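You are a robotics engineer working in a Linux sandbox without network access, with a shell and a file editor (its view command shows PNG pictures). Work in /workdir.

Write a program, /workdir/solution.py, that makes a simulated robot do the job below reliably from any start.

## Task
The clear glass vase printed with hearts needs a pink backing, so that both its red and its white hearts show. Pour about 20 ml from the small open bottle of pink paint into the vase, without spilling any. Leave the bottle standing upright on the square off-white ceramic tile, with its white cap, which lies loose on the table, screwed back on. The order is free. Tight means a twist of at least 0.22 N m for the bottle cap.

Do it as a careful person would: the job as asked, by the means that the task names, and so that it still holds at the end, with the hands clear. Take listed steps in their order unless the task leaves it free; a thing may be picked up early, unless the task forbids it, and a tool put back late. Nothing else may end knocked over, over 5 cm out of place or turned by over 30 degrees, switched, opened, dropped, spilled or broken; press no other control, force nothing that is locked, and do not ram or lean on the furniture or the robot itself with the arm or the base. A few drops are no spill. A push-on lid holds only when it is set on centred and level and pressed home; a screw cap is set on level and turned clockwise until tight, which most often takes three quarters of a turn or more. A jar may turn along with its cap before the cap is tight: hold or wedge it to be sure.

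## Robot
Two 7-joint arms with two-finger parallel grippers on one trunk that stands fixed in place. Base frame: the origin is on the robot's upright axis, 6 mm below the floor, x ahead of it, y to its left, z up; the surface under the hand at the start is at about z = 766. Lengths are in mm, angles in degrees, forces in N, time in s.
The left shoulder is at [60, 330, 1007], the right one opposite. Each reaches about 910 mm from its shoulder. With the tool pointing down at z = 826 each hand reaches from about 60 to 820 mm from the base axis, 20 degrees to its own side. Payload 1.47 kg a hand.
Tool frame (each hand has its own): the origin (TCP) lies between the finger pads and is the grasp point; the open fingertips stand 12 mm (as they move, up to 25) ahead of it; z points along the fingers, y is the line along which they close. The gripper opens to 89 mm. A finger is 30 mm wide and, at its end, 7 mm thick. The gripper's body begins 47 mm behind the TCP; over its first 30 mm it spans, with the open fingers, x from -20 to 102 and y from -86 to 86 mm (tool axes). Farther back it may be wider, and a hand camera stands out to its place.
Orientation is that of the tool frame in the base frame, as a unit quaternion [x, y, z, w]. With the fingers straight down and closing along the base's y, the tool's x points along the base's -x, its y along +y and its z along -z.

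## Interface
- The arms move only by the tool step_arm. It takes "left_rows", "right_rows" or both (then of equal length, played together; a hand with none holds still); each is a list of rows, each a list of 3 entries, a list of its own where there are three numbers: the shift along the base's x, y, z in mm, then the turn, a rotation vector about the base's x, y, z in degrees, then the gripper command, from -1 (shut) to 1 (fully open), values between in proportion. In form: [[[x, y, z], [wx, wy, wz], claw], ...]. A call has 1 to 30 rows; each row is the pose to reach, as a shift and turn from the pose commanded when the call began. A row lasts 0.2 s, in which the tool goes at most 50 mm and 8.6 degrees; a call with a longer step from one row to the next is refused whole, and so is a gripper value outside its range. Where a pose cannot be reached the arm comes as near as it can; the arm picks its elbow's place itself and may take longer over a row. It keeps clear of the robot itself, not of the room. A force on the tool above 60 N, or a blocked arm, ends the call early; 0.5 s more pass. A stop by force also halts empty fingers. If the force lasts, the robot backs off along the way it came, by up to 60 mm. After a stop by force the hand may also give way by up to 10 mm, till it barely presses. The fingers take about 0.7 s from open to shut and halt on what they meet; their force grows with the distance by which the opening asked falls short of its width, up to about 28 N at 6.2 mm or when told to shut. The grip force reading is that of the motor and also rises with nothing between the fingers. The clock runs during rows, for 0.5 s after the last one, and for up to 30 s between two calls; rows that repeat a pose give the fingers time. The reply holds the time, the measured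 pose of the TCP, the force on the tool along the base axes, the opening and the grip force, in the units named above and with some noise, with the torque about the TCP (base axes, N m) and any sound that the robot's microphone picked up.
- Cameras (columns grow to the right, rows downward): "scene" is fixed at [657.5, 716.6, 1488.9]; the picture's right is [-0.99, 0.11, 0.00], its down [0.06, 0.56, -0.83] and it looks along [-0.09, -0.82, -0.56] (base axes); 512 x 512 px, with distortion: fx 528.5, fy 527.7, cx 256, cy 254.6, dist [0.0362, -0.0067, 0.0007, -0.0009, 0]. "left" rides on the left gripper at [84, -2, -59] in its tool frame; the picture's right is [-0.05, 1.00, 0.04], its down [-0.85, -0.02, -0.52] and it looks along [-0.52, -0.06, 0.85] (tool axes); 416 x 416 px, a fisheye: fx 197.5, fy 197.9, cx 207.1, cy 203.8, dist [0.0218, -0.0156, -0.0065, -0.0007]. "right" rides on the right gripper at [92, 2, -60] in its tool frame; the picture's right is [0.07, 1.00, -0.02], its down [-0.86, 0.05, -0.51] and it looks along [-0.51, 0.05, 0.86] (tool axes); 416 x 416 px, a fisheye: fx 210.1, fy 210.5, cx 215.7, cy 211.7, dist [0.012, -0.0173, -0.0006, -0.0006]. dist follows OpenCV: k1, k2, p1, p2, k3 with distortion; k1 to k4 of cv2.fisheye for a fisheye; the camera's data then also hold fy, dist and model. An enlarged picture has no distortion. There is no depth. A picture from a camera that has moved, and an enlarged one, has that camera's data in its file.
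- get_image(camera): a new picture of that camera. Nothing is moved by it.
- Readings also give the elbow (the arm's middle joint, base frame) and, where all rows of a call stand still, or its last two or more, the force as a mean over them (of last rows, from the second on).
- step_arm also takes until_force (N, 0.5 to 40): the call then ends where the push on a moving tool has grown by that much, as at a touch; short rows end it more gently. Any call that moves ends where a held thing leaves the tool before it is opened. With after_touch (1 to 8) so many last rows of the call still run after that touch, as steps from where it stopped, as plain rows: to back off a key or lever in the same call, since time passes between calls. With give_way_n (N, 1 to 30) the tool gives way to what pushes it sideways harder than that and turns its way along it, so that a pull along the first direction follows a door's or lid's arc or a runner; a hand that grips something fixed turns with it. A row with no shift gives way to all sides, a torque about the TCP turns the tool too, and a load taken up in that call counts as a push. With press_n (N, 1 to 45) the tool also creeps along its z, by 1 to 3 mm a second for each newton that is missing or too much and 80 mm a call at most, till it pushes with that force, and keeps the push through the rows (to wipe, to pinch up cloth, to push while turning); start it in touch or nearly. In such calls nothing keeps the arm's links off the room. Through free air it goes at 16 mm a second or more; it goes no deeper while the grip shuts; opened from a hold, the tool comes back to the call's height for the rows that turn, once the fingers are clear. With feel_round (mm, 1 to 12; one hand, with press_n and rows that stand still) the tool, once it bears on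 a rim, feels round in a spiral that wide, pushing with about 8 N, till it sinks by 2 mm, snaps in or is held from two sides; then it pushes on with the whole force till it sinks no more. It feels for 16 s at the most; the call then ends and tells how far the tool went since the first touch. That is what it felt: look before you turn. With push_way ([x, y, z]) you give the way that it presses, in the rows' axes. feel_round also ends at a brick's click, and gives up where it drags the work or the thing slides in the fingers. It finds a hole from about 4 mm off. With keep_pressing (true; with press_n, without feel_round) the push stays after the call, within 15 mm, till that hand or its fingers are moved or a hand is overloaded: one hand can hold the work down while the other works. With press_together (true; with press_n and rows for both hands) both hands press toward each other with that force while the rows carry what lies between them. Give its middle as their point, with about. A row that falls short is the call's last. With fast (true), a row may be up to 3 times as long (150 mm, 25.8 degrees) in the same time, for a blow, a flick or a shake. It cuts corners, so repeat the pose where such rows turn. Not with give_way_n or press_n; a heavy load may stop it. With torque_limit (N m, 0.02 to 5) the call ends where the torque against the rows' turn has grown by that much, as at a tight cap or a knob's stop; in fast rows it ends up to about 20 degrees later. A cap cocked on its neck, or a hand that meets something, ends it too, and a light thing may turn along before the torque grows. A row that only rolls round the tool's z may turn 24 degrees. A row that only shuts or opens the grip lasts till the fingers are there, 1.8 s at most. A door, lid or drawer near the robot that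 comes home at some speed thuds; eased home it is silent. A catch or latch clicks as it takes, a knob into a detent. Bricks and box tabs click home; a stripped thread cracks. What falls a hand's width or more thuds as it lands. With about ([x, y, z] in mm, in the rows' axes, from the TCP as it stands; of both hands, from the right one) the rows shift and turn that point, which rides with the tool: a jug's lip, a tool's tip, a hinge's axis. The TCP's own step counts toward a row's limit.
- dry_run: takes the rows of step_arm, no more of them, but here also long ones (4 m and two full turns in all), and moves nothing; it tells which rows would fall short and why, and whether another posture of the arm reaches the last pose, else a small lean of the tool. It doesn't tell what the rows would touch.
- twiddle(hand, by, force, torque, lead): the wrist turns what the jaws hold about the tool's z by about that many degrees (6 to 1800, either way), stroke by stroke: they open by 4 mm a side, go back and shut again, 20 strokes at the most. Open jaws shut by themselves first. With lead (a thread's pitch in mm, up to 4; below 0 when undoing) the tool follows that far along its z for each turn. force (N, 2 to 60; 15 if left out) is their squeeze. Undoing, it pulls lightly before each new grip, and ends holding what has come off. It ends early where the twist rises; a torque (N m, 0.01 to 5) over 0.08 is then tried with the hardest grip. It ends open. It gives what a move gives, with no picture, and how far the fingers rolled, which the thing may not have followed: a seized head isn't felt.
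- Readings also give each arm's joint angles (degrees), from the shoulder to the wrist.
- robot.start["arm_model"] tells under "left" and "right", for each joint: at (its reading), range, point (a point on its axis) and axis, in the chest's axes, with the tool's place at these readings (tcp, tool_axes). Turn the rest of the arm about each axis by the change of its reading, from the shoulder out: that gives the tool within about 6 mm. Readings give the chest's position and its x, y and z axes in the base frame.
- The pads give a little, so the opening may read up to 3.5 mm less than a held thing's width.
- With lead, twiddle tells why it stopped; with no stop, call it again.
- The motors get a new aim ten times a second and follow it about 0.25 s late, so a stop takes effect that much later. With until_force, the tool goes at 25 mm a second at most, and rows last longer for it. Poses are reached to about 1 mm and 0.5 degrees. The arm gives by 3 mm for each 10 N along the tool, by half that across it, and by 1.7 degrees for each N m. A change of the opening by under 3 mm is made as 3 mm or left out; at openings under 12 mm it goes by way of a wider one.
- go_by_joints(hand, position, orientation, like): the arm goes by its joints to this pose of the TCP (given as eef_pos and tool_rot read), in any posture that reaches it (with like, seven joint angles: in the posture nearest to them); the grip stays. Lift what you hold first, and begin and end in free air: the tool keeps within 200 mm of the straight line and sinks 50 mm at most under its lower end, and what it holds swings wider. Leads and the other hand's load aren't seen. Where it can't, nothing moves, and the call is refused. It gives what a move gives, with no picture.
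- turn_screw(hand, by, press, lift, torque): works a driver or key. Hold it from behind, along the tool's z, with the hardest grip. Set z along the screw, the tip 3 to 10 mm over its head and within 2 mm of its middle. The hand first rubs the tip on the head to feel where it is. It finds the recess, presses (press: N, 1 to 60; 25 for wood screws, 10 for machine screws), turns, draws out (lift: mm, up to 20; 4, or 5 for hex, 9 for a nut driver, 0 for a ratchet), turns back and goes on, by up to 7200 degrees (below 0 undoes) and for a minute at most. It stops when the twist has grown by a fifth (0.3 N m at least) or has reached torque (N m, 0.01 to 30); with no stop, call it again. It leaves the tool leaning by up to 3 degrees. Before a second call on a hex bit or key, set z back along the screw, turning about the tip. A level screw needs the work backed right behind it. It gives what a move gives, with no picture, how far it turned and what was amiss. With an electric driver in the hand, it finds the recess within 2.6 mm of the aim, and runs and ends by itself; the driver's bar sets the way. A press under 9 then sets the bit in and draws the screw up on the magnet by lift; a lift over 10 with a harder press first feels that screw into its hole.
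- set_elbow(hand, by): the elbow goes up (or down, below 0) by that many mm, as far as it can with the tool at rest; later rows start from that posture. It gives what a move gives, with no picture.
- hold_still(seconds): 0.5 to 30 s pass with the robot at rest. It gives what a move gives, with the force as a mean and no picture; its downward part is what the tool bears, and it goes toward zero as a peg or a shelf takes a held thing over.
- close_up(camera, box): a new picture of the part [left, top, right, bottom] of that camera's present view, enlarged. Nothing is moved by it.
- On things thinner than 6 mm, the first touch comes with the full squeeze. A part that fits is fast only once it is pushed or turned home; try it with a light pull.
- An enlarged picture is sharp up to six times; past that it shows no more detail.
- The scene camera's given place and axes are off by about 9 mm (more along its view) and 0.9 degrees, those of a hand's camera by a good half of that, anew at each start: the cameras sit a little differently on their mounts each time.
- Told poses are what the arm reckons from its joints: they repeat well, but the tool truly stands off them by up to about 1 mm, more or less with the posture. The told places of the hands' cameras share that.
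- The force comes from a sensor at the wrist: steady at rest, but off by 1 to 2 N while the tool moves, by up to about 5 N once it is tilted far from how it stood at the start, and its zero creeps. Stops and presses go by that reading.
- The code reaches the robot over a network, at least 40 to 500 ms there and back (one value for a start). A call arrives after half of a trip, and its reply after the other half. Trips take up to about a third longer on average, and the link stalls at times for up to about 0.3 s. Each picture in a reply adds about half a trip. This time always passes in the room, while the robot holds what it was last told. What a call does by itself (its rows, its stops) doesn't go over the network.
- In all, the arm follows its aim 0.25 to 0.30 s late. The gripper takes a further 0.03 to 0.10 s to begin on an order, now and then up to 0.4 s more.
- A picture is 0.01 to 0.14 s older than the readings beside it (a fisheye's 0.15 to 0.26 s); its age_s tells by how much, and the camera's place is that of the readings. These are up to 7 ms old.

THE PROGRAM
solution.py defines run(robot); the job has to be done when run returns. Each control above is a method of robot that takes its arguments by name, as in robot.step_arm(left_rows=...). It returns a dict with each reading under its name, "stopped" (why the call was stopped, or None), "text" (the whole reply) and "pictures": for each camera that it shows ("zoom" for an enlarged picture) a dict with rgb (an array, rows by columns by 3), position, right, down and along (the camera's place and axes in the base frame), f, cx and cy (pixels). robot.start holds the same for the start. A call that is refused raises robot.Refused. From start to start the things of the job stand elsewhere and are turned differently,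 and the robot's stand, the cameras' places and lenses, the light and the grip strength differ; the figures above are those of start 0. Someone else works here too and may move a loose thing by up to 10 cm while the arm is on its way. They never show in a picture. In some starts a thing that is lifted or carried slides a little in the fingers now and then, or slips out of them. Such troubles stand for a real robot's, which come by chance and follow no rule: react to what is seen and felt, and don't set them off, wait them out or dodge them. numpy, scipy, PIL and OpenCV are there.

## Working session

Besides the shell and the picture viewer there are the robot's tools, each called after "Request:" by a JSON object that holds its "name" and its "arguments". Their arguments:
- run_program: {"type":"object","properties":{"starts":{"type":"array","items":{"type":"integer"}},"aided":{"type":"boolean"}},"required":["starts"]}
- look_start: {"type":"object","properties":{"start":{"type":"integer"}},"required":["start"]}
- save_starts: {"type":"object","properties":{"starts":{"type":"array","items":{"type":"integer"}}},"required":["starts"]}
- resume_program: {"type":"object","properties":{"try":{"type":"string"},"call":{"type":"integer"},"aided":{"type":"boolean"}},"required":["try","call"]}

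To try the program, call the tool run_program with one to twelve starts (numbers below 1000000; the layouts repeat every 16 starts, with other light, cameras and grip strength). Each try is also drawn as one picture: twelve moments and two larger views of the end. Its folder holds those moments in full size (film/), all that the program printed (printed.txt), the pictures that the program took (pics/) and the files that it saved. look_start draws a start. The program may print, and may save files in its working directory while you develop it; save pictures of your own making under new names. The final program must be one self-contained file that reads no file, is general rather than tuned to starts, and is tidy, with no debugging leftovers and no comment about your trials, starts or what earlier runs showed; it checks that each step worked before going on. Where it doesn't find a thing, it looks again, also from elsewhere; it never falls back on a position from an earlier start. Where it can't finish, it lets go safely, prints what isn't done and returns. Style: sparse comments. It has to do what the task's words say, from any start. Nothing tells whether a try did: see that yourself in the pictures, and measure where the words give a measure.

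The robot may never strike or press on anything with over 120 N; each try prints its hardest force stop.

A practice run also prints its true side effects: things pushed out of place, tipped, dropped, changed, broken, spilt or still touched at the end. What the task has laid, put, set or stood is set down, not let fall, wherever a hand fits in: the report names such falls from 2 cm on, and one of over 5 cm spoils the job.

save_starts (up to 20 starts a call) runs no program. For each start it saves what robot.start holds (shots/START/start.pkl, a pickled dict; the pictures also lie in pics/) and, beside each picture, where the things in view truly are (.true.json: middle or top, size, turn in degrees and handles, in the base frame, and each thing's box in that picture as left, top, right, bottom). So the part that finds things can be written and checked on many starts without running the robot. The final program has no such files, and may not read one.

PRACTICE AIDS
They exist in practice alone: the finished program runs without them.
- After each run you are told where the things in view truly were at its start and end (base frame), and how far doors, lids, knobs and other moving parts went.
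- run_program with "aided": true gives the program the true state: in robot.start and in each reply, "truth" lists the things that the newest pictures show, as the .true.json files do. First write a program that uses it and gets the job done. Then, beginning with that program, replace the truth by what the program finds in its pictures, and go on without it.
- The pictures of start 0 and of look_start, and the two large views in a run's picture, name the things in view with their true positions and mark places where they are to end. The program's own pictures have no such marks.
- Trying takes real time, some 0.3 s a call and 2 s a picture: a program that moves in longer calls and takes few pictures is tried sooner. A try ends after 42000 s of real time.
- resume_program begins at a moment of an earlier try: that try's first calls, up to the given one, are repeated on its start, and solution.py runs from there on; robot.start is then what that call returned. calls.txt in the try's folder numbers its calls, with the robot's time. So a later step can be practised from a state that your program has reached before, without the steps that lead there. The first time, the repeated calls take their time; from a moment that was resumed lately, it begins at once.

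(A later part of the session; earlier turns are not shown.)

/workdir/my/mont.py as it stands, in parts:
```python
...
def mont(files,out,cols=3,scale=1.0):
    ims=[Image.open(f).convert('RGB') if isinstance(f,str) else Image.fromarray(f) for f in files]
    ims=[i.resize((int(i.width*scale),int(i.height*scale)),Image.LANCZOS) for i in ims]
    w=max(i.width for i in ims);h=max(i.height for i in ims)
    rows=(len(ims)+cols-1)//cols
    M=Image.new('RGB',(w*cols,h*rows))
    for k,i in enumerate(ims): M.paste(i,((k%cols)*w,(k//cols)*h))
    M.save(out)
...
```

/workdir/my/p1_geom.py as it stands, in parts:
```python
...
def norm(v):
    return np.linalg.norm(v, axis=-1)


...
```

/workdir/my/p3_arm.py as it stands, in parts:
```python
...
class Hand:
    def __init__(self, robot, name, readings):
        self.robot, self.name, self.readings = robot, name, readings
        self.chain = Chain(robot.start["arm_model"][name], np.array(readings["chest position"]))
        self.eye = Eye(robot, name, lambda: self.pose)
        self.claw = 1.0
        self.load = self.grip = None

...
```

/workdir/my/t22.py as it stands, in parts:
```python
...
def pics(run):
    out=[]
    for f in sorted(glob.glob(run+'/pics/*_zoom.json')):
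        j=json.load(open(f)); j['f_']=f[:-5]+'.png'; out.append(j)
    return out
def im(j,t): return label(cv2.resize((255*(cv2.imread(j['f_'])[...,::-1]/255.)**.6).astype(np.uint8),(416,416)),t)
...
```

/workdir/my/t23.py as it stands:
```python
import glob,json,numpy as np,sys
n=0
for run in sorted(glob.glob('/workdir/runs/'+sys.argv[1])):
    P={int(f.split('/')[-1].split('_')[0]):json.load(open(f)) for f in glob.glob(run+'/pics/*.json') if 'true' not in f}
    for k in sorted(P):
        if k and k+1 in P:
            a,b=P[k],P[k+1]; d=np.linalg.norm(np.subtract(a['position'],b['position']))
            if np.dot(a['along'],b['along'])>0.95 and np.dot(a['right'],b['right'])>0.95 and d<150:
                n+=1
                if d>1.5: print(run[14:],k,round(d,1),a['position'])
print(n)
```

Request:
{"name": "run_program", "arguments": {"starts": [231,232,233,235,236,237,238,239,240,241,242,250]}}

```text
start 231: the program ran to its end; ended at 309 s after 191 calls; force stops 0; side effects: none; picture: runs/040_start231/film.png
truly, at the start (base frame, mm): paint bottle middle [575.0, -222.0, 796.0], turned 20.0 degrees; heart print vase middle [681.0, -49.0, 827.0], turned 14.0 degrees; ceramic tile middle [512.0, 51.0, 758.0], turned 9.0 degrees; string art plaque middle [605.0, -394.0, 912.0], turned -177.0 degrees; butterfly box lid middle [635.0, -419.0, 840.0], turned to -0.0 degrees (shut 0.0, open 115.0); butterfly box flap middle [622.0, -346.0, 811.0], turned to -0.0 degrees (shut 0.0, open 95.0); butterfly box middle [634.0, -418.0, 797.0], turned -170.0 degrees
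truly, at the end (base frame, mm): paint bottle middle [510.0, 50.0, 802.0], turned 53.0 degrees; heart print vase middle [681.0, -49.0, 827.0], turned 14.0 degrees; ceramic tile middle [512.0, 51.0, 758.0], turned 9.0 degrees; bottle cap middle [510.0, 50.0, 844.0], turned 140.0 degrees; teaspoon middle [615.0, 268.0, 762.0], turned -7.0 degrees; white paper sheet middle [641.0, 406.0, 755.0], its own corners [[493.0, 502.0, 755.0], [511.0, 287.0, 755.0], [789.0, 310.0, 755.0], [771.0, 526.0, 755.0]], 100% lying open; gem bowl middle [741.0, 171.0, 794.0], turned -122.0 degrees; white paper strip middle [342.0, 512.0, 755.0], its own corners [[285.0, 652.0, 755.0], [274.0, 377.0, 755.0], [399.0, 372.0, 755.0], [410.0, 647.0, 755.0]], 100% lying open; sponge middle [575.0, 640.0, 771.0]; paint dish middle [861.0, 322.0, 768.0], turned -102.0 degrees; large wooden heart middle [859.0, 457.0, 758.0], turned -102.0 degrees; flat back gem middle [767.0, 617.0, 762.0], turned -62.0 degrees; LED tea light middle [880.0, 173.0, 772.0], turned -71.0 degrees; flat back gem middle [753.0, 639.0, 762.0], turned 123.0 degrees; LED tea light middle [917.0, 258.0, 772.0], turned -103.0 degrees; flat back gem middle [796.0, 618.0, 762.0], turned -25.0 degrees
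truly, parts that move: butterfly box lid turns from 0 (shut) to 115 (open) degrees: -0 at the start, -0 to -0 on the way, -0 at the end; butterfly box flap turns from 0 (shut) to 95 (open) degrees: -0 at the start, -0 to -0 on the way, -0 at the end; bead case lid turns from 0 (shut) to 130 (open) degrees: -0 at the start, -0 to -0 on the way, -0 at the end; rose print box flap turns from 0 (shut) to 95 (open) degrees: 0 at the start, 0 to 0 on the way, 0 at the end
Done.

start 232: the program ran to its end; ended at 336 s after 200 calls; force stops 0; side effects: none; picture: runs/040_start232/film.png
truly, at the start (base frame, mm): paint bottle middle [689.0, -251.0, 797.0], turned 70.0 degrees; heart print vase middle [851.0, -256.0, 829.0], turned -118.0 degrees; ceramic tile middle [608.0, -9.0, 759.0], turned -126.0 degrees
truly, at the end (base frame, mm): paint bottle middle [608.0, -4.0, 803.0], turned 85.0 degrees; heart print vase middle [851.0, -256.0, 829.0], turned -118.0 degrees; ceramic tile middle [608.0, -9.0, 759.0], turned -126.0 degrees; bottle cap middle [608.0, -4.0, 845.0], turned 171.0 degrees; teaspoon middle [720.0, 178.0, 763.0], turned -4.0 degrees; white paper sheet middle [750.0, 316.0, 756.0], its own corners [[616.0, 431.0, 756.0], [605.0, 215.0, 756.0], [883.0, 200.0, 756.0], [895.0, 416.0, 756.0]], 100% lying open; white paper strip middle [469.0, 461.0, 756.0], its own corners [[431.0, 607.0, 756.0], [383.0, 337.0, 756.0], [506.0, 315.0, 756.0], [554.0, 586.0, 756.0]], 100% lying open; gem bowl middle [854.0, 83.0, 795.0], turned -54.0 degrees; sponge middle [704.0, 497.0, 772.0]; LED tea light middle [963.0, 13.0, 773.0], turned -95.0 degrees
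truly, parts that move: butterfly box flap turns from 0 (shut) to 95 (open) degrees: -0 at the start, -0 to -0 on the way, -0 at the end; bead case lid turns from 0 (shut) to 130 (open) degrees: -0 at the start, -0 to -0 on the way, -0 at the end; butterfly box lid turns from 0 (shut) to 115 (open) degrees: -0 at the start, -0 to -0 on the way, -0 at the end; rose print box flap turns from 0 (shut) to 95 (open) degrees: 0 at the start, 0 to 0 on the way, 0 at the end; rose print box lid turns from 0 (shut) to 115 (open) degrees: -0 at the start, -0 to -0 on the way, -0 at the end
Done.

start 233: the program ran to its end; ended at 298 s after 193 calls; force stops 0; side effects: none; picture: runs/040_start233/film.png
truly, at the start (base frame, mm): paint bottle middle [715.0, 37.0, 811.0], turned -62.0 degrees; heart print vase middle [902.0, -82.0, 842.0], turned 86.0 degrees; ceramic tile middle [523.0, 122.0, 773.0], turned -80.0 degrees
truly, at the end (base frame, mm): paint bottle middle [523.0, 121.0, 817.0], turned -51.0 degrees; heart print vase middle [902.0, -82.0, 842.0], turned 86.0 degrees; ceramic tile middle [523.0, 122.0, 773.0], turned -80.0 degrees; bottle cap middle [523.0, 121.0, 859.0], turned -133.0 degrees; white paper sheet middle [621.0, 499.0, 770.0], its own corners [[465.0, 582.0, 770.0], [502.0, 369.0, 770.0], [777.0, 416.0, 770.0], [740.0, 629.0, 770.0]], 100% lying open; teaspoon middle [578.0, 353.0, 777.0], turned 3.0 degrees; sponge middle [536.0, 665.0, 786.0]; white paper strip middle [315.0, 578.0, 770.0], its own corners [[245.0, 712.0, 770.0], [259.0, 438.0, 770.0], [384.0, 444.0, 770.0], [370.0, 719.0, 770.0]], 100% lying open; gem bowl middle [781.0, 265.0, 809.0], turned -77.0 degrees; flat back gem middle [719.0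, 679.0, 777.0], turned 145.0 degrees; flat back gem middle [740.0, 663.0, 777.0], turned -40.0 degrees; flat back gem middle [723.0, 705.0, 777.0], turned 108.0 degrees; paint dish middle [855.0, 433.0, 783.0], turned -69.0 degrees; gem tray middle [744.0, 690.0, 776.0], turned -83.0 degrees; flat back gem middle [745.0, 696.0, 777.0], turned -178.0 degrees; flat back gem middle [767.0, 676.0, 777.0], turned -3.0 degrees
truly, parts that move: butterfly box flap turns from 0 (shut) to 95 (open) degrees: -0 at the start, -0 to -0 on the way, -0 at the end; butterfly box lid turns from 0 (shut) to 115 (open) degrees: -0 at the start, -0 to -0 on the way, -0 at the end; bead case lid turns from 0 (shut) to 130 (open) degrees: -0 at the start, -0 to -0 on the way, -0 at the end; rose print box flap turns from 0 (shut) to 95 (open) degrees: 0 at the start, 0 to 0 on the way, 0 at the end; rose print box lid turns from 0 (shut) to 115 (open) degrees: -0 at the start, -0 to -0 on the way, -0 at the end
Done.

start 235: the program ran to its end; ended at 357 s after 201 calls; force stops 0; side effects: none; picture: runs/040_start235/film.png
truly, at the start (base frame, mm): paint bottle middle [678.0, -253.0, 807.0], turned 60.0 degrees; heart print vase middle [728.0, 27.0, 838.0], turned 60.0 degrees; ceramic tile middle [695.0, -119.0, 768.0], turned -87.0 degrees; bottle cap middle [481.0, -172.0, 777.0], turned -47.0 degrees; string art plaque middle [632.0, -403.0, 921.0], turned -179.0 degrees
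truly, at the end (base frame, mm): paint bottle middle [698.0, -121.0, 813.0], turned 56.0 degrees; heart print vase middle [728.0, 27.0, 838.0], turned 60.0 degrees; ceramic tile middle [695.0, -119.0, 768.0], turned -87.0 degrees; bottle cap middle [698.0, -121.0, 854.0], turned -171.0 degrees; teaspoon middle [654.0, 238.0, 772.0], turned 24.0 degrees; gem bowl middle [774.0, 159.0, 804.0], turned -122.0 degrees; paint brush middle [707.0, -304.0, 769.0], turned 9.0 degrees; butterfly box flap middle [651.0, -356.0, 821.0], turned to -0.0 degrees (shut 0.0, open 95.0); string art plaque middle [632.0, -403.0, 921.0], turned -179.0 degrees; butterfly box lid middle [661.0, -429.0, 851.0], turned to -0.0 degrees (shut 0.0, open 115.0); white paper sheet middle [681.0, 401.0, 765.0], its own corners [[535.0, 501.0, 765.0], [547.0, 285.0, 765.0], [826.0, 300.0, 765.0], [814.0, 516.0, 765.0]], 100% lying open; round bead case middle [824.0, -457.0, 905.0], turned -90.0 degrees; nozzle cap middle [1002.0, -299.0, 875.0], turned -126.0 degrees; butterfly box middle [661.0, -428.0, 807.0], turned -172.0 degrees; bead case lid middle [824.0, -480.0, 923.0], turned to -0.0 degrees (shut 0.0, open 130.0); rose print box flap middle [964.0, -357.0, 838.0], turned to 0.0 degrees (shut 0.0, open 95.0)
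truly, parts that move: butterfly box flap turns from 0 (shut) to 95 (open) degrees: -0 at the start, -0 to -0 on the way, -0 at the end; butterfly box lid turns from 0 (shut) to 115 (open) degrees: -0 at the start, -0 to -0 on the way, -0 at the end; bead case lid turns from 0 (shut) to 130 (open) degrees: -0 at the start, -0 to -0 on the way, -0 at the end; rose print box flap turns from 0 (shut) to 95 (open) degrees: 0 at the start, 0 to 0 on the way, 0 at the end; rose print box lid turns from 0 (shut) to 115 (open) degrees: -0 at the start, -0 to -0 on the way, -0 at the end
Done.

start 236: the program ran to its end; ended at 302 s after 196 calls; force stops 0; side effects: none; picture: runs/040_start236/film.png
truly, at the start (base frame, mm): paint bottle middle [537.0, 11.0, 797.0], turned -72.0 degrees; heart print vase middle [894.0, 32.0, 828.0], turned 10.0 degrees; ceramic tile middle [688.0, -26.0, 758.0], turned -126.0 degrees; bottle cap middle [472.0, -157.0, 767.0], turned -67.0 degrees; string art plaque middle [604.0, -384.0, 917.0], turned 167.0 degrees
truly, at the end (base frame, mm): paint bottle middle [689.0, -31.0, 803.0], turned -81.0 degrees; heart print vase middle [894.0, 32.0, 828.0], turned 10.0 degrees; ceramic tile middle [688.0, -26.0, 758.0], turned -126.0 degrees; bottle cap middle [689.0, -31.0, 844.0], turned -165.0 degrees; teaspoon middle [670.0, 251.0, 762.0], turned 0.0 degrees; gem bowl middle [766.0, 158.0, 794.0], turned -144.0 degrees; white paper sheet middle [690.0, 391.0, 755.0], its own corners [[548.0, 496.0, 755.0], [553.0, 280.0, 755.0], [832.0, 286.0, 755.0], [827.0, 502.0, 755.0]], 100% lying open; butterfly box flap middle [634.0, -344.0, 811.0], turned to -0.0 degrees (shut 0.0, open 95.0); LED tea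 light middle [933.0, 116.0, 773.0], turned -81.0 degrees; string art plaque middle [604.0, -384.0, 917.0], turned 167.0 degrees; paint brush middle [684.0, -318.0, 759.0], turned -5.0 degrees; LED tea light middle [908.0, 197.0, 773.0], turned -51.0 degrees; white paper strip middle [398.0, 515.0, 755.0], its own corners [[350.0, 658.0, 755.0], [322.0, 385.0, 755.0], [447.0, 372.0, 755.0], [475.0, 646.0, 755.0]], 100% lying open; butterfly box lid middle [626.0, -418.0, 841.0], turned to -0.0 degrees (shut 0.0, open 115.0); jar lid middle [1020.0, 170.0, 822.0], turned -62.0 degrees; sponge middle [681.0, 560.0, 771.0]
truly, parts that move: butterfly box flap turns from 0 (shut) to 95 (open) degrees: -0 at the start, -0 to -0 on the way, -0 at the end; butterfly box lid turns from 0 (shut) to 115 (open) degrees: -0 at the start, -0 to -0 on the way, -0 at the end; bead case lid turns from 0 (shut) to 130 (open) degrees: -0 at the start, -0 to -0 on the way, -0 at the end
Done.

start 237: the program ran to its end; ended at 399 s after 200 calls; force stops 0; side effects: none; picture: runs/040_start237/film.png
truly, at the start (base frame, mm): paint bottle middle [655.0, -160.0, 809.0], turned -19.0 degrees; heart print vase middle [821.0, -106.0, 840.0], turned 48.0 degrees; ceramic tile middle [552.0, 87.0, 770.0], turned 167.0 degrees
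truly, at the end (base frame, mm): paint bottle middle [554.0, 85.0, 815.0], turned 3.0 degrees; heart print vase middle [821.0, -106.0, 840.0], turned 48.0 degrees; ceramic tile middle [552.0, 87.0, 770.0], turned 167.0 degrees; bottle cap middle [554.0, 85.0, 857.0], turned -139.0 degrees; white paper sheet middle [720.0, 374.0, 768.0], its own corners [[585.0, 488.0, 768.0], [575.0, 272.0, 768.0], [854.0, 259.0, 768.0], [864.0, 475.0, 768.0]], 100% lying open; teaspoon middle [676.0, 219.0, 774.0], turned 5.0 degrees; white paper strip middle [438.0, 518.0, 768.0], its own corners [[399.0, 664.0, 768.0], [353.0, 393.0, 768.0], [476.0, 371.0, 768.0], [522.0, 643.0, 768.0]], 100% lying open; sponge middle [679.0, 588.0, 784.0]; gem bowl middle [803.0, 154.0, 807.0], turned -96.0 degrees; LED tea light middle [882.0, 65.0, 785.0], turned -89.0 degrees; plywood gift tag middle [668.0, 705.0, 769.0], turned -96.0 degrees; paint dish middle [923.0, 272.0, 781.0], turned -89.0 degrees; large wooden heart middle [924.0, 408.0, 770.0], turned -142.0 degrees; flat back gem middle [892.0, 554.0, 774.0], turned -65.0 degrees; flat back gem middle [880.0, 577.0, 774.0], turned 120.0 degrees
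truly, parts that move: butterfly box flap turns from 0 (shut) to 95 (open) degrees: -0 at the start, -0 to -0 on the way, -0 at the end; butterfly box lid turns from 0 (shut) to 115 (open) degrees: -0 at the start, -0 to -0 on the way, -0 at the end; rose print box flap turns from 0 (shut) to 95 (open) degrees: 0 at the start, 0 to 0 on the way, 0 at the end; bead case lid turns from 0 (shut) to 130 (open) degrees: -0 at the start, -0 to -0 on the way, -0 at the end
Done.

start 238: the program ran to its end; ended at 308 s after 196 calls; force stops 0; side effects: none; picture: runs/040_start238/film.png
truly, at the start (base frame, mm): paint bottle middle [641.0, -275.0, 803.0], turned 102.0 degrees; heart print vase middle [861.0, -295.0, 834.0], turned 1.0 degrees; ceramic tile middle [562.0, -55.0, 764.0], turned -71.0 degrees; string art plaque middle [617.0, -430.0, 921.0], turned 168.0 degrees
truly, at the end (base frame, mm): paint bottle middle [564.0, -53.0, 809.0], turned 119.0 degrees; heart print vase middle [861.0, -295.0, 834.0], turned 1.0 degrees; ceramic tile middle [563.0, -54.0, 764.0], turned -71.0 degrees; bottle cap middle [564.0, -53.0, 851.0], turned 146.0 degrees; teaspoon middle [654.0, 204.0, 768.0], turned -13.0 degrees; white paper sheet middle [719.0, 355.0, 762.0], its own corners [[583.0, 467.0, 762.0], [577.0, 251.0, 762.0], [855.0, 242.0, 762.0], [862.0, 458.0, 762.0]], 100% lying open; gem bowl middle [806.0, 137.0, 801.0], turned -95.0 degrees; white paper strip middle [435.0, 494.0, 762.0], its own corners [[394.0, 639.0, 762.0], [352.0, 368.0, 762.0], [476.0, 349.0, 762.0], [518.0, 620.0, 762.0]], 100% lying open; sponge middle [669.0, 534.0, 778.0]; string art plaque middle [617.0, -430.0, 921.0], turned 168.0 degrees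; butterfly box flap middle [646.0, -389.0, 817.0], turned to -0.0 degrees (shut 0.0, open 95.0); paint brush middle [681.0, -353.0, 765.0], turned -9.0 degrees; paint dish middle [918.0, 249.0, 775.0], turned -102.0 degrees; butterfly box lid middle [640.0, -463.0, 847.0], turned to -0.0 degrees (shut 0.0, open 115.0)
truly, parts that move: butterfly box flap turns from 0 (shut) to 95 (open) degrees: -0 at the start, -0 to -0 on the way, -0 at the end; butterfly box lid turns from 0 (shut) to 115 (open) degrees: -0 at the start, -0 to -0 on the way, -0 at the end; bead case lid turns from 0 (shut) to 130 (open) degrees: -0 at the start, -0 to -0 on the way, -0 at the end; rose print box flap turns from 0 (shut) to 95 (open) degrees: 0 at the start, 0 to 0 on the way, 0 at the end; rose print box lid turns from 0 (shut) to 115 (open) degrees: -0 at the start, -0 to -0 on the way, -0 at the end
Done.

start 239: the program ran to its end; ended at 311 s after 197 calls; force stops 0; side effects: none; picture: runs/040_start239/film.png
truly, at the start (base frame, mm): paint bottle middle [704.0, -290.0, 795.0], turned -28.0 degrees; heart print vase middle [865.0, -349.0, 826.0], turned 78.0 degrees; ceramic tile middle [750.0, -137.0, 756.0], turned 125.0 degrees; string art plaque middle [592.0, -445.0, 917.0], turned 159.0 degrees; easel strut middle [577.0, -484.0, 891.0], turned to 45.2 degrees (shut 0.0, open 45.0); butterfly box lid middle [609.0, -481.0, 839.0], turned to -0.0 degrees (shut 0.0, open 115.0); bottle cap middle [464.0, -210.0, 765.0], turned -122.0 degrees
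truly, at the end (base frame, mm): paint bottle middle [750.0, -144.0, 801.0], turned -8.0 degrees; heart print vase middle [865.0, -349.0, 826.0], turned 78.0 degrees; ceramic tile middle [750.0, -137.0, 756.0], turned 125.0 degrees; bottle cap middle [750.0, -144.0, 842.0], turned 144.0 degrees; teaspoon middle [675.0, 208.0, 760.0], turned -10.0 degrees; gem bowl middle [820.0, 81.0, 792.0], turned -75.0 degrees; white paper sheet middle [712.0, 341.0, 753.0], its own corners [[578.0, 456.0, 753.0], [567.0, 241.0, 753.0], [846.0, 226.0, 753.0], [857.0, 442.0, 753.0]], 100% lying open; paint brush middle [652.0, -358.0, 757.0], turned -17.0 degrees; butterfly box flap middle [627.0, -409.0, 809.0], turned to -0.0 degrees (shut 0.0, open 95.0); string art plaque middle [592.0, -445.0, 917.0], turned 159.0 degrees; nozzle cap middle [956.0, -396.0, 863.0], turned -77.0 degrees; LED tea light middle [942.0, 62.0, 771.0], turned -96.0 degrees; paint dish middle [912.0, 239.0, 767.0], turned -153.0 degrees; rose print box flap middle [913.0, -442.0, 826.0], turned to 0.0 degrees (shut 0.0, open 95.0); glue bottle middle [956.0, -396.0, 805.0], turned -77.0 degrees; round bead case middle [763.0, -527.0, 894.0], turned -96.0 degrees
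truly, parts that move: easel strut turns from 0 (shut) to 45 (open) degrees: 45.2 at the start, 45.2 to 45.2 on the way, 45.2 at the end; butterfly box lid turns from 0 (shut) to 115 (open) degrees: -0 at the start, -0 to -0 on the way, -0 at the end; butterfly box flap turns from 0 (shut) to 95 (open) degrees: -0 at the start, -0 to -0 on the way, -0 at the end; bead case lid turns from 0 (shut) to 130 (open) degrees: -0 at the start, -0 to -0 on the way, -0 at the end; rose print box flap turns from 0 (shut) to 95 (open) degrees: 0 at the start, 0 to 0 on the way, 0 at the end; rose print box lid turns from 0 (shut) to 115 (open) degrees: -0 at the start, -0 to -0 on the way, -0 at the end
Done.

start 240: the program ran to its end; ended at 379 s after 198 calls; force stops 0; side effects: none; picture: runs/040_start240/film.png
truly, at the start (base frame, mm): paint bottle middle [648.0, -239.0, 807.0], turned 173.0 degrees; heart print vase middle [894.0, -250.0, 839.0], turned 59.0 degrees; ceramic tile middle [570.0, 128.0, 769.0], turned 149.0 degrees; string art plaque middle [602.0, -389.0, 922.0], turned 171.0 degrees; easel strut middle [596.0, -426.0, 899.0], turned to 45.2 degrees (shut 0.0, open 45.0); butterfly box lid middle [626.0, -420.0, 851.0], turned to -0.0 degrees (shut 0.0, open 115.0); butterfly box flap middle [629.0, -346.0, 822.0], turned to -0.0 degrees (shut 0.0, open 95.0)
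truly, at the end (base frame, mm): paint bottle middle [571.0, 127.0, 813.0], turned -141.0 degrees; heart print vase middle [894.0, -250.0, 839.0], turned 59.0 degrees; ceramic tile middle [570.0, 128.0, 769.0], turned 149.0 degrees; bottle cap middle [571.0, 127.0, 855.0], turned 140.0 degrees; white paper sheet middle [696.0, 402.0, 766.0], its own corners [[553.0, 506.0, 766.0], [559.0, 290.0, 766.0], [838.0, 297.0, 766.0], [832.0, 513.0, 766.0]], 100% lying open; teaspoon middle [646.0, 260.0, 773.0], turned -11.0 degrees; white paper strip middle [404.0, 524.0, 766.0], its own corners [[355.0, 667.0, 766.0], [328.0, 394.0, 766.0], [453.0, 382.0, 766.0], [479.0, 655.0, 766.0]], 100% lying open; sponge middle [635.0, 578.0, 782.0]; gem bowl middle [789.0, 166.0, 805.0], turned -107.0 degrees; flat back gem middle [819.0, 566.0, 772.0], turned 136.0 degrees; flat back gem middle [838.0, 547.0, 772.0], turned -49.0 degrees; plywood gift tag middle [619.0, 729.0, 767.0], turned -92.0 degrees; LED tea light middle [897.0, 98.0, 783.0], turned -60.0 degrees; flat back gem middle [827.0, 590.0, 772.0], turned 99.0 degrees; gem tray middle [845.0, 573.0, 772.0], turned -92.0 degrees; flat back gem middle [846.0, 579.0, 772.0], turned 173.0 degrees
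truly, parts that move: easel strut turns from 0 (shut) to 45 (open) degrees: 45.2 at the start, 45.2 to 45.2 on the way, 45.2 at the end; butterfly box lid turns from 0 (shut) to 115 (open) degrees: -0 at the start, -0 to -0 on the way, -0 at the end; butterfly box flap turns from 0 (shut) to 95 (open) degrees: -0 at the start, -0 to -0 on the way, -0 at the end; bead case lid turns from 0 (shut) to 130 (open) degrees: -0 at the start, -0 to -0 on the way, -0 at the end; rose print box flap turns from 0 (shut) to 95 (open) degrees: 0 at the start, 0 to 0 on the way, 0 at the end; rose print box lid turns from 0 (shut) to 115 (open) degrees: -0 at the start, -0 to -0 on the way, -0 at the end
Done.

start 241: the program ran to its end; ended at 305 s after 198 calls; force stops 0; side effects: none; picture: runs/040_start241/film.png
truly, at the start (base frame, mm): paint bottle middle [720.0, -83.0, 797.0], turned 165.0 degrees; heart print vase middle [816.0, -154.0, 829.0], turned 35.0 degrees; ceramic tile middle [542.0, -43.0, 759.0], turned 108.0 degrees
truly, at the end (base frame, mm): paint bottle middle [544.0, -41.0, 803.0], turned 173.0 degrees; heart print vase middle [816.0, -154.0, 829.0], turned 35.0 degrees; ceramic tile middle [542.0, -43.0, 759.0], turned 108.0 degrees; bottle cap middle [544.0, -41.0, 845.0], turned 156.0 degrees; teaspoon middle [637.0, 237.0, 763.0], turned 0.0 degrees; white paper sheet middle [658.0, 377.0, 756.0], its own corners [[517.0, 483.0, 756.0], [519.0, 267.0, 756.0], [798.0, 270.0, 756.0], [796.0, 486.0, 756.0]], 100% lying open; gem bowl middle [757.0, 138.0, 795.0], turned -136.0 degrees; paint dish middle [866.0, 263.0, 769.0], turned -141.0 degrees; sponge middle [600.0, 554.0, 772.0]; LED tea light middle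 [878.0, 178.0, 773.0], turned -76.0 degrees; string art plaque middle [589.0, -412.0, 919.0], turned 171.0 degrees; butterfly box flap middle [616.0, -369.0, 812.0], turned to -0.0 degrees (shut 0.0, open 95.0); white paper strip middle [368.0, 504.0, 756.0], its own corners [[321.0, 648.0, 756.0], [290.0, 374.0, 756.0], [415.0, 360.0, 756.0], [445.0, 634.0, 756.0]], 100% lying open; paint brush middle [646.0, -337.0, 760.0], turned -11.0 degrees; LED tea light middle [885.0, 86.0, 773.0], turned -69.0 degrees; flat back gem middle [802.0, 520.0, 763.0], turned -49.0 degrees
truly, parts that move: butterfly box flap turns from 0 (shut) to 95 (open) degrees: -0 at the start, -0 to -0 on the way, -0 at the end; butterfly box lid turns from 0 (shut) to 115 (open) degrees: -0 at the start, -0 to -0 on the way, -0 at the end; rose print box flap turns from 0 (shut) to 95 (open) degrees: 0 at the start, 0 to 0 on the way, 0 at the end; bead case lid turns from 0 (shut) to 130 (open) degrees: -0 at the start, -0 to -0 on the way, -0 at the end; rose print box lid turns from 0 (shut) to 115 (open) degrees: -0 at the start, -0 to -0 on the way, -0 at the end
Done.

start 242: the program ran to its end; ended at 300 s after 192 calls; force stops 0; side effects: none; picture: runs/040_start242/film.png
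truly, at the start (base frame, mm): paint bottle middle [522.0, -279.0, 811.0], turned -117.0 degrees; heart print vase middle [909.0, -197.0, 843.0], turned -108.0 degrees; ceramic tile middle [659.0, -108.0, 773.0], turned -27.0 degrees; bottle cap middle [459.0, -197.0, 782.0], turned -148.0 degrees; string art plaque middle [599.0, -427.0, 932.0], turned 168.0 degrees
truly, at the end (base frame, mm): paint bottle middle [662.0, -112.0, 817.0], turned -88.0 degrees; heart print vase middle [909.0, -197.0, 843.0], turned -108.0 degrees; ceramic tile middle [660.0, -107.0, 773.0], turned -27.0 degrees; bottle cap middle [662.0, -112.0, 859.0], turned 120.0 degrees; teaspoon middle [652.0, 218.0, 777.0], turned 2.0 degrees; gem bowl middle [771.0, 102.0, 809.0], turned -133.0 degrees; string art plaque middle [599.0, -427.0, 932.0], turned 168.0 degrees; butterfly box flap middle [627.0, -386.0, 826.0], turned to -0.0 degrees (shut 0.0, open 95.0); paint brush middle [653.0, -348.0, 774.0], turned -1.0 degrees; white paper sheet middle [698.0, 358.0, 770.0], its own corners [[561.0, 470.0, 770.0], [555.0, 254.0, 770.0], [834.0, 246.0, 770.0], [840.0, 462.0, 770.0]], 100% lying open; LED tea light middle [890.0, 66.0, 787.0], turned -116.0 degrees; butterfly box lid middle [621.0, -460.0, 855.0], turned to -0.0 degrees (shut 0.0, open 115.0); nozzle cap middle [962.0, -369.0, 879.0], turned -154.0 degrees; round bead case middle [769.0, -509.0, 912.0], turned -95.0 degrees; butterfly box middle [622.0, -458.0, 812.0], turned 175.0 degrees; white paper strip middle [413.0, 496.0, 770.0], its own corners [[372.0, 641.0, 770.0], [331.0, 369.0, 770.0], [454.0, 351.0, 770.0], [495.0, 623.0, 770.0]], 100% lying open
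truly, parts that move: butterfly box flap turns from 0 (shut) to 95 (open) degrees: -0 at the start, -0 to -0 on the way, -0 at the end; butterfly box lid turns from 0 (shut) to 115 (open) degrees: -0 at the start, -0 to -0 on the way, -0 at the end; bead case lid turns from 0 (shut) to 130 (open) degrees: -0 at the start, -0 to -0 on the way, -0 at the end; rose print box flap turns from 0 (shut) to 95 (open) degrees: 0 at the start, 0 to 0 on the way, 0 at the end; rose print box lid turns from 0 (shut) to 115 (open) degrees: -0 at the start, -0 to -0 on the way, -0 at the end
Done.

start 250: the program ran to its end; ended at 340 s after 208 calls; force stops 0; side effects: none; picture: runs/040_start250/film.png
truly, at the start (base frame, mm): paint bottle middle [767.0, -179.0, 804.0], turned 29.0 degrees; heart print vase middle [658.0, -31.0, 835.0], turned -115.0 degrees; ceramic tile middle [506.0, -10.0, 765.0], turned 92.0 degrees; bottle cap middle [442.0, -180.0, 774.0], turned -78.0 degrees; string art plaque middle [594.0, -411.0, 924.0], turned 173.0 degrees
truly, at the end (base frame, mm): paint bottle middle [511.0, -10.0, 810.0], turned 63.0 degrees; heart print vase middle [658.0, -31.0, 835.0], turned -115.0 degrees; ceramic tile middle [506.0, -10.0, 765.0], turned 92.0 degrees; bottle cap middle [511.0, -10.0, 851.0], turned -157.0 degrees; teaspoon middle [634.0, 245.0, 769.0], turned 2.0 degrees; white paper sheet middle [651.0, 385.0, 762.0], its own corners [[506.0, 487.0, 762.0], [516.0, 271.0, 762.0], [795.0, 283.0, 762.0], [785.0, 499.0, 762.0]], 100% lying open; gem bowl middle [735.0, 159.0, 801.0], turned -76.0 degrees; white paper strip middle [357.0, 503.0, 762.0], its own corners [[305.0, 645.0, 762.0], [284.0, 370.0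, 762.0], [408.0, 361.0, 762.0], [430.0, 635.0, 762.0]], 100% lying open; paint dish middle [863.0, 295.0, 776.0], turned -79.0 degrees; sponge middle [535.0, 590.0, 778.0]; LED tea light middle [834.0, 71.0, 780.0], turned -112.0 degrees; LED tea light middle [888.0, 212.0, 780.0], turned -74.0 degrees; large wooden heart middle [860.0, 413.0, 765.0], turned -33.0 degrees; butterfly box flap middle [619.0, -367.0, 818.0], turned to -0.0 degrees (shut 0.0, open 95.0); string art plaque middle [594.0, -411.0, 924.0], turned 173.0 degrees; paint brush middle [659.0, -328.0, 766.0], turned -2.0 degrees
truly, parts that move: butterfly box flap turns from 0 (shut) to 95 (open) degrees: -0 at the start, -0 to -0 on the way, -0 at the end; butterfly box lid turns from 0 (shut) to 115 (open) degrees: -0 at the start, -0 to -0 on the way, -0 at the end; bead case lid turns from 0 (shut) to 130 (open) degrees: -0 at the start, -0 to -0 on the way, -0 at the end; rose print box flap turns from 0 (shut) to 95 (open) degrees: 0 at the start, 0 to 0 on the way, 0 at the end; rose print box lid turns from 0 (shut) to 115 (open) degrees: -0 at the start, -0 to -0 on the way, -0 at the end
Done.
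```

```bash
cd /workdir/my && cat t22.py && python t23.py '040_*' && python t22.py '040_*' 0; python -c "
from PIL import Image; print(Image.open('a.png').size)"
```

```text
from vis import *
import json
def pics(run):
    out=[]
    for f in sorted(glob.glob(run+'/pics/*_zoom.json')):
        j=json.load(open(f)); j['f_']=f[:-5]+'.png'; out.append(j)
    return out
def im(j,t): return label(cv2.resize((255*(cv2.imread(j['f_'])[...,::-1]/255.)**.6).astype(np.uint8),(416,416)),t)
if __name__=='__main__':
    ims=[]
    for run in sorted(sum((glob.glob('/workdir/runs/'+p) for p in sys.argv[1].split()),[])):
        P=pics(run); k=[i for i,j in enumerate(P) if j['right'][2]>0.8]
        if not k: continue
        ims.append(im(P[k[-1]+int(sys.argv[2])],run[-3:]+' '+P[k[-1]]['f_'][-12:-9]))
    mont(ims,'a.png',6,0.6)
266
(1494, 498)
```

View /workdir/runs/040_start250/film.png

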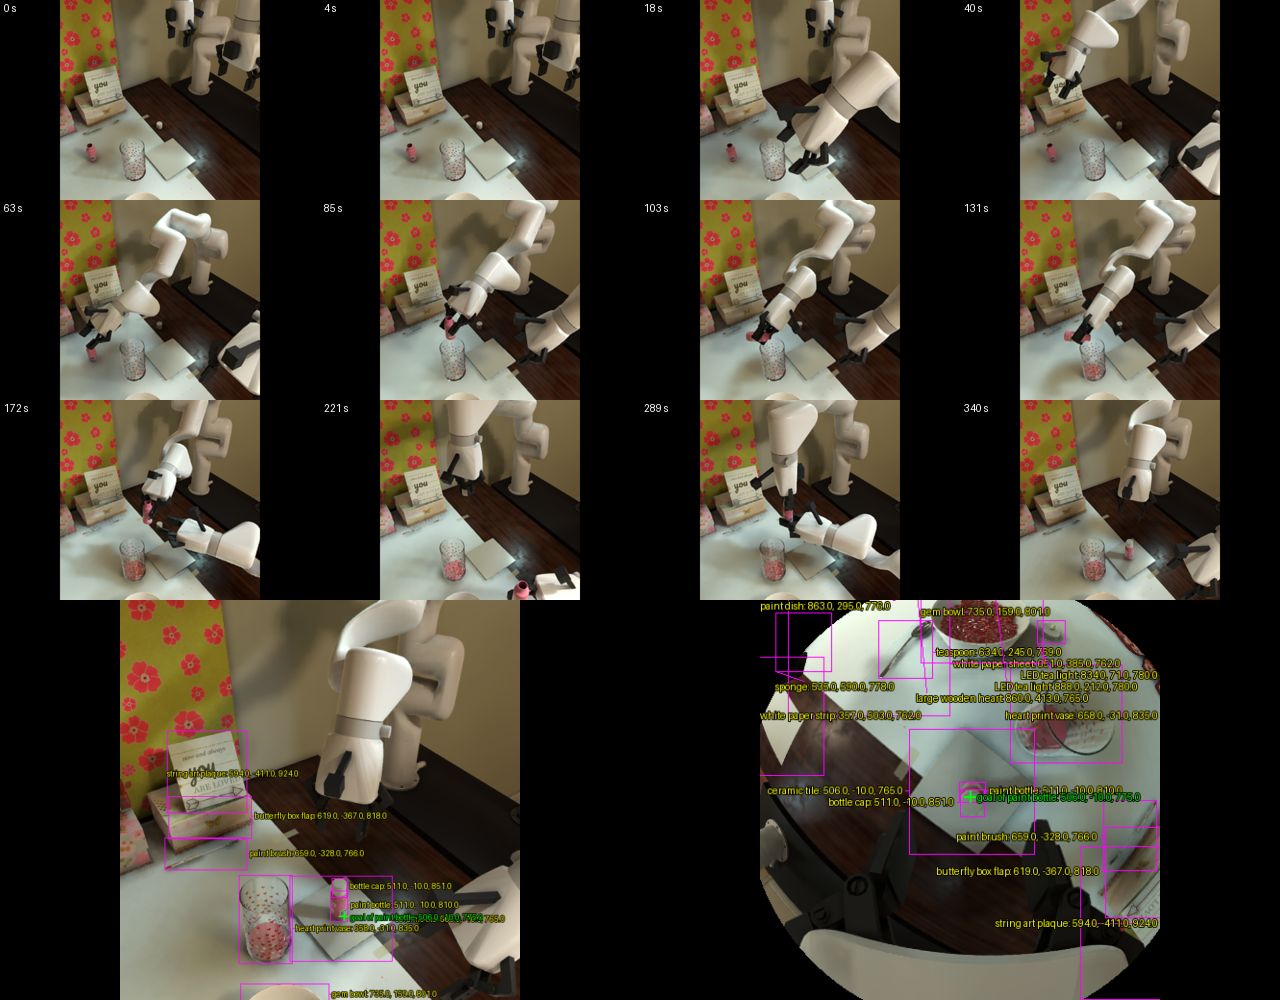

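```bash
cd /workdir/my && cp a.png b.png && python t22.py '040_*' -1; md5sum ../solution.py old/v8/solution.py ../runs/040_start250/solution.py; grep -n '#' ../solution.py | grep -v -- '-----'; for d in ../runs/040_*; do echo $d $(grep -c twiddle $d/calls.txt) $(cat $d/printed.txt); done
```

```text
7815161d65167f1a52e54ed223cad8a8  ../solution.py
7815161d65167f1a52e54ed223cad8a8  old/v8/solution.py
7815161d65167f1a52e54ed223cad8a8  ../runs/040_start250/solution.py
567:AMOUNT = 20.0          # ml
568:PUDDLE_DEPTH = 0.43    # cm, while the paint spreads freely
569:LIP_DEPTH = 5.0        # mm that the paint stands over the lip as it stops running
../runs/040_start231 1 Done.
../runs/040_start232 1 Done.
../runs/040_start233 1 Done.
../runs/040_start235 1 Done.
../runs/040_start236 1 Done.
../runs/040_start237 1 Done.
../runs/040_start238 1 Done.
../runs/040_start239 1 Done.
../runs/040_start240 1 Done.
../runs/040_start241 1 Done.
../runs/040_start242 1 Done.
../runs/040_start250 1 Done.
```

View /workdir/my/a.png

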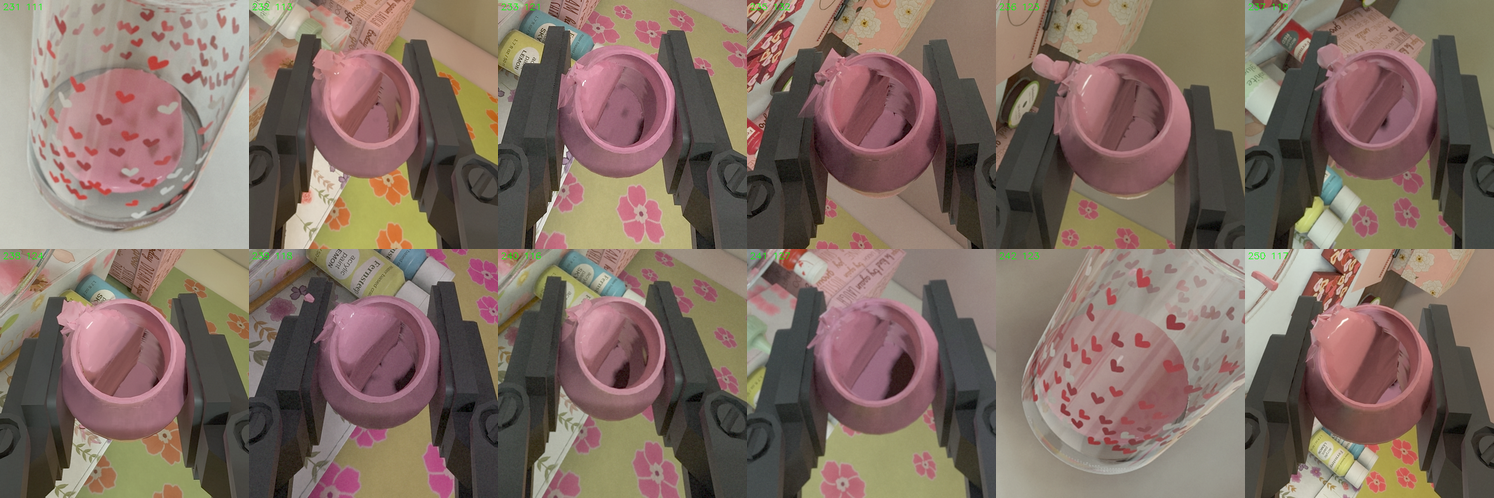

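```bash
cd /workdir/my && cat > t26.py <<'EOF'
from t22 import *
ims=[]
for run in sorted(glob.glob('/workdir/runs/040_*')):
    P=pics(run); k=[i for i,j in enumerate(P) if j['right'][2]>0.8][-1]
    while P[k]['right'][2]>0.8: k-=1
    ims.append(im(P[k],run[-3:]))
mont(ims,'c.png',6,0.6)
EOF
python t26.py
```

```text
(no output)
```

View /workdir/my/c.png

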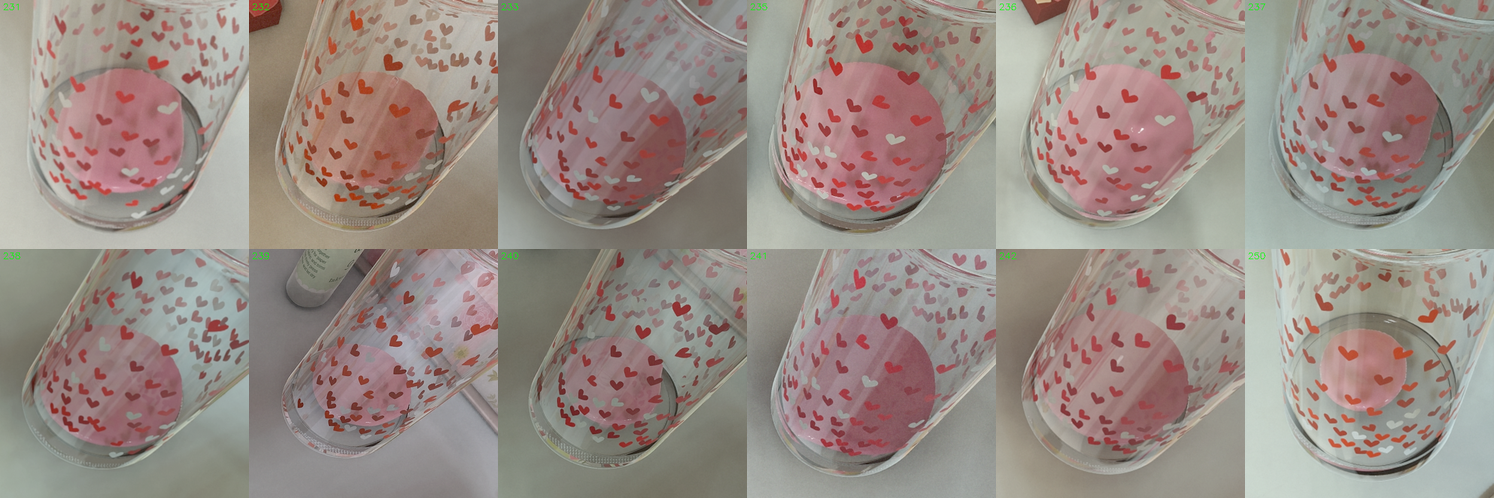

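```bash
cd /workdir/my && cat > t27.py <<'EOF'
from t22 import *
import re
ims=[]
V={231:(681,-49,827),232:(851,-256,829),233:(902,-82,842),235:(728,27,838),236:(894,32,828),237:(821,-106,840),238:(861,-295,834),239:(865,-349,826),240:(894,-250,839),241:(816,-154,829),242:(909,-197,843),250:(658,-31,835)}
for run in sorted(glob.glob('/workdir/runs/040_*')):
    P=pics(run); k=[i for i,j in enumerate(P) if j['right'][2]>0.8][-1]; last=k
    while P[k]['right'][2]>0.8: k-=1
    C=[l.split() for l in open(run+'/calls.txt')]
    print(run[-3:],'shown',P[k]['f_'][-12:-9],'saved',[p['f_'][-12:-9] for p in P[k-2:last+2]],'close_ups',sum('close_up' in c for c in C),'kept',len(P))
EOF
python t27.py; sed -n 95,125p ../runs/040_start250/calls.txt; ls ../runs/040_start250/film ../runs/040_start250/pics | tr '\n' ' '
```

```text
231 shown 110 saved ['105', '106', '110', '111', '115'] close_ups 73 kept 73
232 shown 111 saved ['106', '107', '111', '112', '113', '117'] close_ups 78 kept 78
233 shown 119 saved ['114', '115', '119', '120', '121', '132'] close_ups 77 kept 77
235 shown 130 saved ['126', '127', '130', '131', '132', '144'] close_ups 80 kept 80
236 shown 121 saved ['116', '117', '121', '122', '123', '134'] close_ups 80 kept 80
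237 shown 117 saved ['112', '113', '117', '118', '119', '123'] close_ups 79 kept 79
238 shown 122 saved ['117', '118', '122', '123', '124', '135'] close_ups 79 kept 79
239 shown 116 saved ['111', '112', '116', '117', '118', '122'] close_ups 77 kept 77
240 shown 114 saved ['109', '110', '114', '115', '116', '120'] close_ups 82 kept 82
241 shown 125 saved ['120', '121', '125', '126', '127', '138'] close_ups 79 kept 79
242 shown 122 saved ['117', '118', '122', '123', '134'] close_ups 75 kept 75
250 shown 115 saved ['111', '112', '115', '116', '117', '121'] close_ups 87 kept 87
95 121.1 s hold_still
96 121.2 s close_up
97 121.4 s close_up
98 121.8 s close_up
99 124.5 s step_arm
100 127.6 s hold_still
101 127.7 s close_up
102 127.9 s close_up
103 128.4 s close_up
104 131.1 s step_arm
105 134.2 s hold_still
106 134.3 s close_up
107 134.5 s close_up
108 135.0 s close_up
109 137.9 s step_arm
110 141.1 s hold_still
111 141.2 s close_up
112 141.3 s close_up
113 141.8 s close_up
114 144.5 s step_arm
115 147.6 s hold_still
116 147.8 s close_up
117 147.9 s close_up
118 148.4 s close_up
119 153.9 s step_arm
120 156.5 s hold_still
121 160.3 s step_arm
122 163.7 s go_by_joints
123 164.8 s hold_still
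124 166.2 s step_arm
125 168.0 s go_by_joints
../runs/040_start250/film: 00_0s.png 01_4s.png 02_18s.png 03_40s.png 04_63s.png 05_85s.png 06_103s.png 07_131s.png 08_172s.png 09_221s.png 10_289s.png 11_340s.png  ../runs/040_start250/pics: 000_left.json 000_left.png 000_right.json 000_right.png 000_scene.json 000_scene.png 001_scene.json 001_scene.png 002_scene.json 002_scene.png 003_zoom.json 003_zoom.png 004_scene.json 004_scene.png 005_zoom.json 005_zoom.png 006_scene.json 006_scene.png 007_zoom.json 007_zoom.png 008_scene.json 008_scene.png 009_zoom.json 009_zoom.png 014_left.json 014_left.png 015_zoom.json 015_zoom.png 016_zoom.json 016_zoom.png 021_right.json 021_right.png 022_zoom.json 022_zoom.png 024_zoom.json 024_zoom.png 030_zoom.json 030_zoom.png 036_zoom.json 036_zoom.png 040_zoom.json 040_zoom.png 041_zoom.json 041_zoom.png 042_zoom.json 042_zoom.png 043_zoom.json 043_zoom.png 044_zoom.json 044_zoom.png 045_zoom.json 045_zoom.png 047_zoom.json 047_zoom.png 048_right.json 048_right.png 049_zoom.json 049_zoom.png 050_zoom.json 050_zoom.png 051_zoom.json 051_zoom.png 052_zoom.json 052_zoom.png 057_zoom.json 057_zoom.png 062_zoom.json 062_zoom.png 066_zoom.json 066_zoom.png 070_zoom.json 070_zoom.png 072_zoom.json 072_zoom.png 078_zoom.json 078_zoom.png 079_zoom.json 079_zoom.png 081_zoom.json 081_zoom.png 083_zoom.json 083_zoom.png 086_zoom.json 086_zoom.png 087_zoom.json 087_zoom.png 088_zoom.json 088_zoom.png 092_zoom.json 092_zoom.png 093_zoom.json 093_zoom.png 096_zoom.json 096_zoom.png 097_zoom.json 097_zoom.png 101_zoom.json 101_zoom.png 102_zoom.json 102_zoom.png 106_zoom.json 106_zoom.png 107_zoom.json 107_zoom.png 111_zoom.json 111_zoom.png 112_zoom.json 112_zoom.png 115_zoom.json 115_zoom.png 116_zoom.json 116_zoom.png 117_zoom.json 117_zoom.png 121_zoom.json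 121_zoom.png 122_zoom.json 122_zoom.png 123_zoom.json 123_zoom.png 127_zoom.json 127_zoom.png 128_zoom.json 128_zoom.png 129_zoom.json 129_zoom.png 133_zoom.json 133_zoom.png 134_zoom.json 134_zoom.png 135_zoom.json 135_zoom.png 138_zoom.json 138_zoom.png 139_zoom.json 139_zoom.png 140_zoom.json 140_zoom.png 151_zoom.json 151_zoom.png 154_zoom.json 154_zoom.png 159_zoom.json 159_zoom.png 164_zoom.json 164_zoom.png 167_zoom.json 167_zoom.png 168_zoom.json 168_zoom.png 173_zoom.json 173_zoom.png 176_zoom.json 176_zoom.png 180_zoom.json 180_zoom.png 183_zoom.json 183_zoom.png 185_zoom.json 185_zoom.png 190_zoom.json 190_zoom.png 191_zoom.json 191_zoom.png 193_zoom.json 193_zoom.png 194_zoom.json 194_zoom.png 204_zoom.json 204_zoom.png 208_zoom.json 208_zoom.png 218_zoom.json 218_zoom.png 221_zoom.json 221_zoom.png 223_zoom.json 223_zoom.png 224_zoom.json 224_zoom.png 227_zoom.json 227_zoom.png 228_zoom.json 228_zoom.png 230_zoom.json 230_zoom.png 231_zoom.json 231_zoom.png 233_zoom.json 233_zoom.png 235_zoom.json 235_zoom.png 242_zoom.json 242_zoom.png 243_zoom.json 243_zoom.png 
```

```bash
cd /workdir/my && cat > t26.py <<'EOF'
from t22 import *
ims=[]
for run in sorted(glob.glob('/workdir/runs/040_*')):
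    P=pics(run); k=[i for i,j in enumerate(P) if j['right'][2]>0.8][-1]
    while P[k]['right'][2]>0.8: k-=1
    j=[j for j in P if np.linalg.norm(np.subtract(j['position'],P[k]['position']))<2][-1]
    ims.append(im(j,run[-3:]+' '+j['f_'][-12:-9]))
mont(ims,'c.png',6,0.6)
EOF
python t26.py
```

```text
(no output)
```

View /workdir/my/c.png

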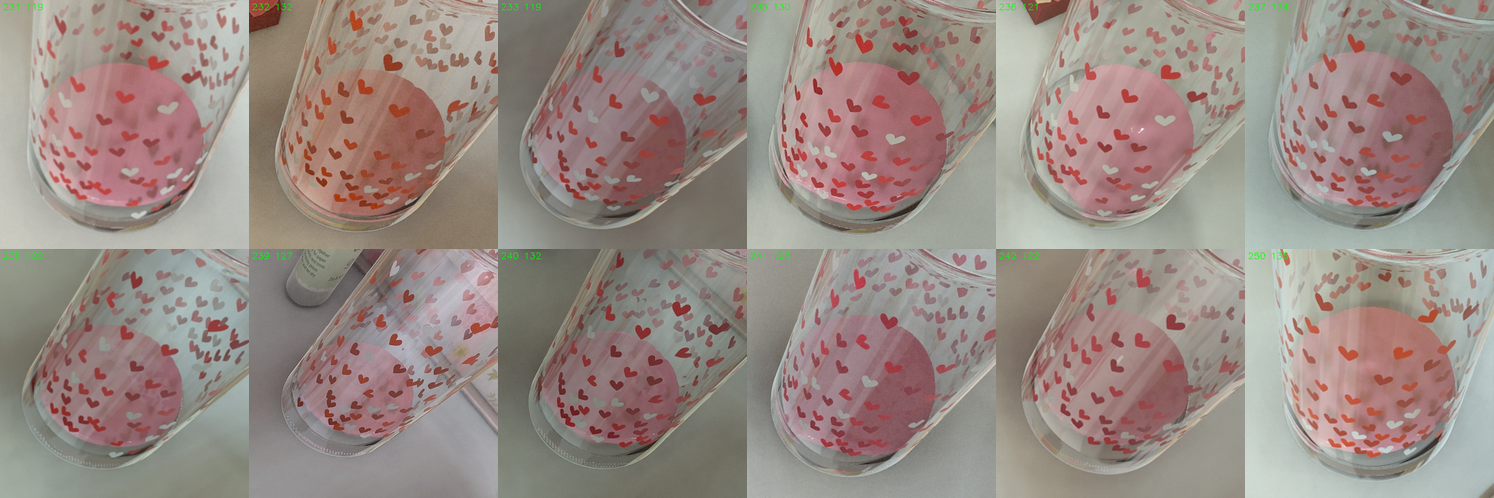

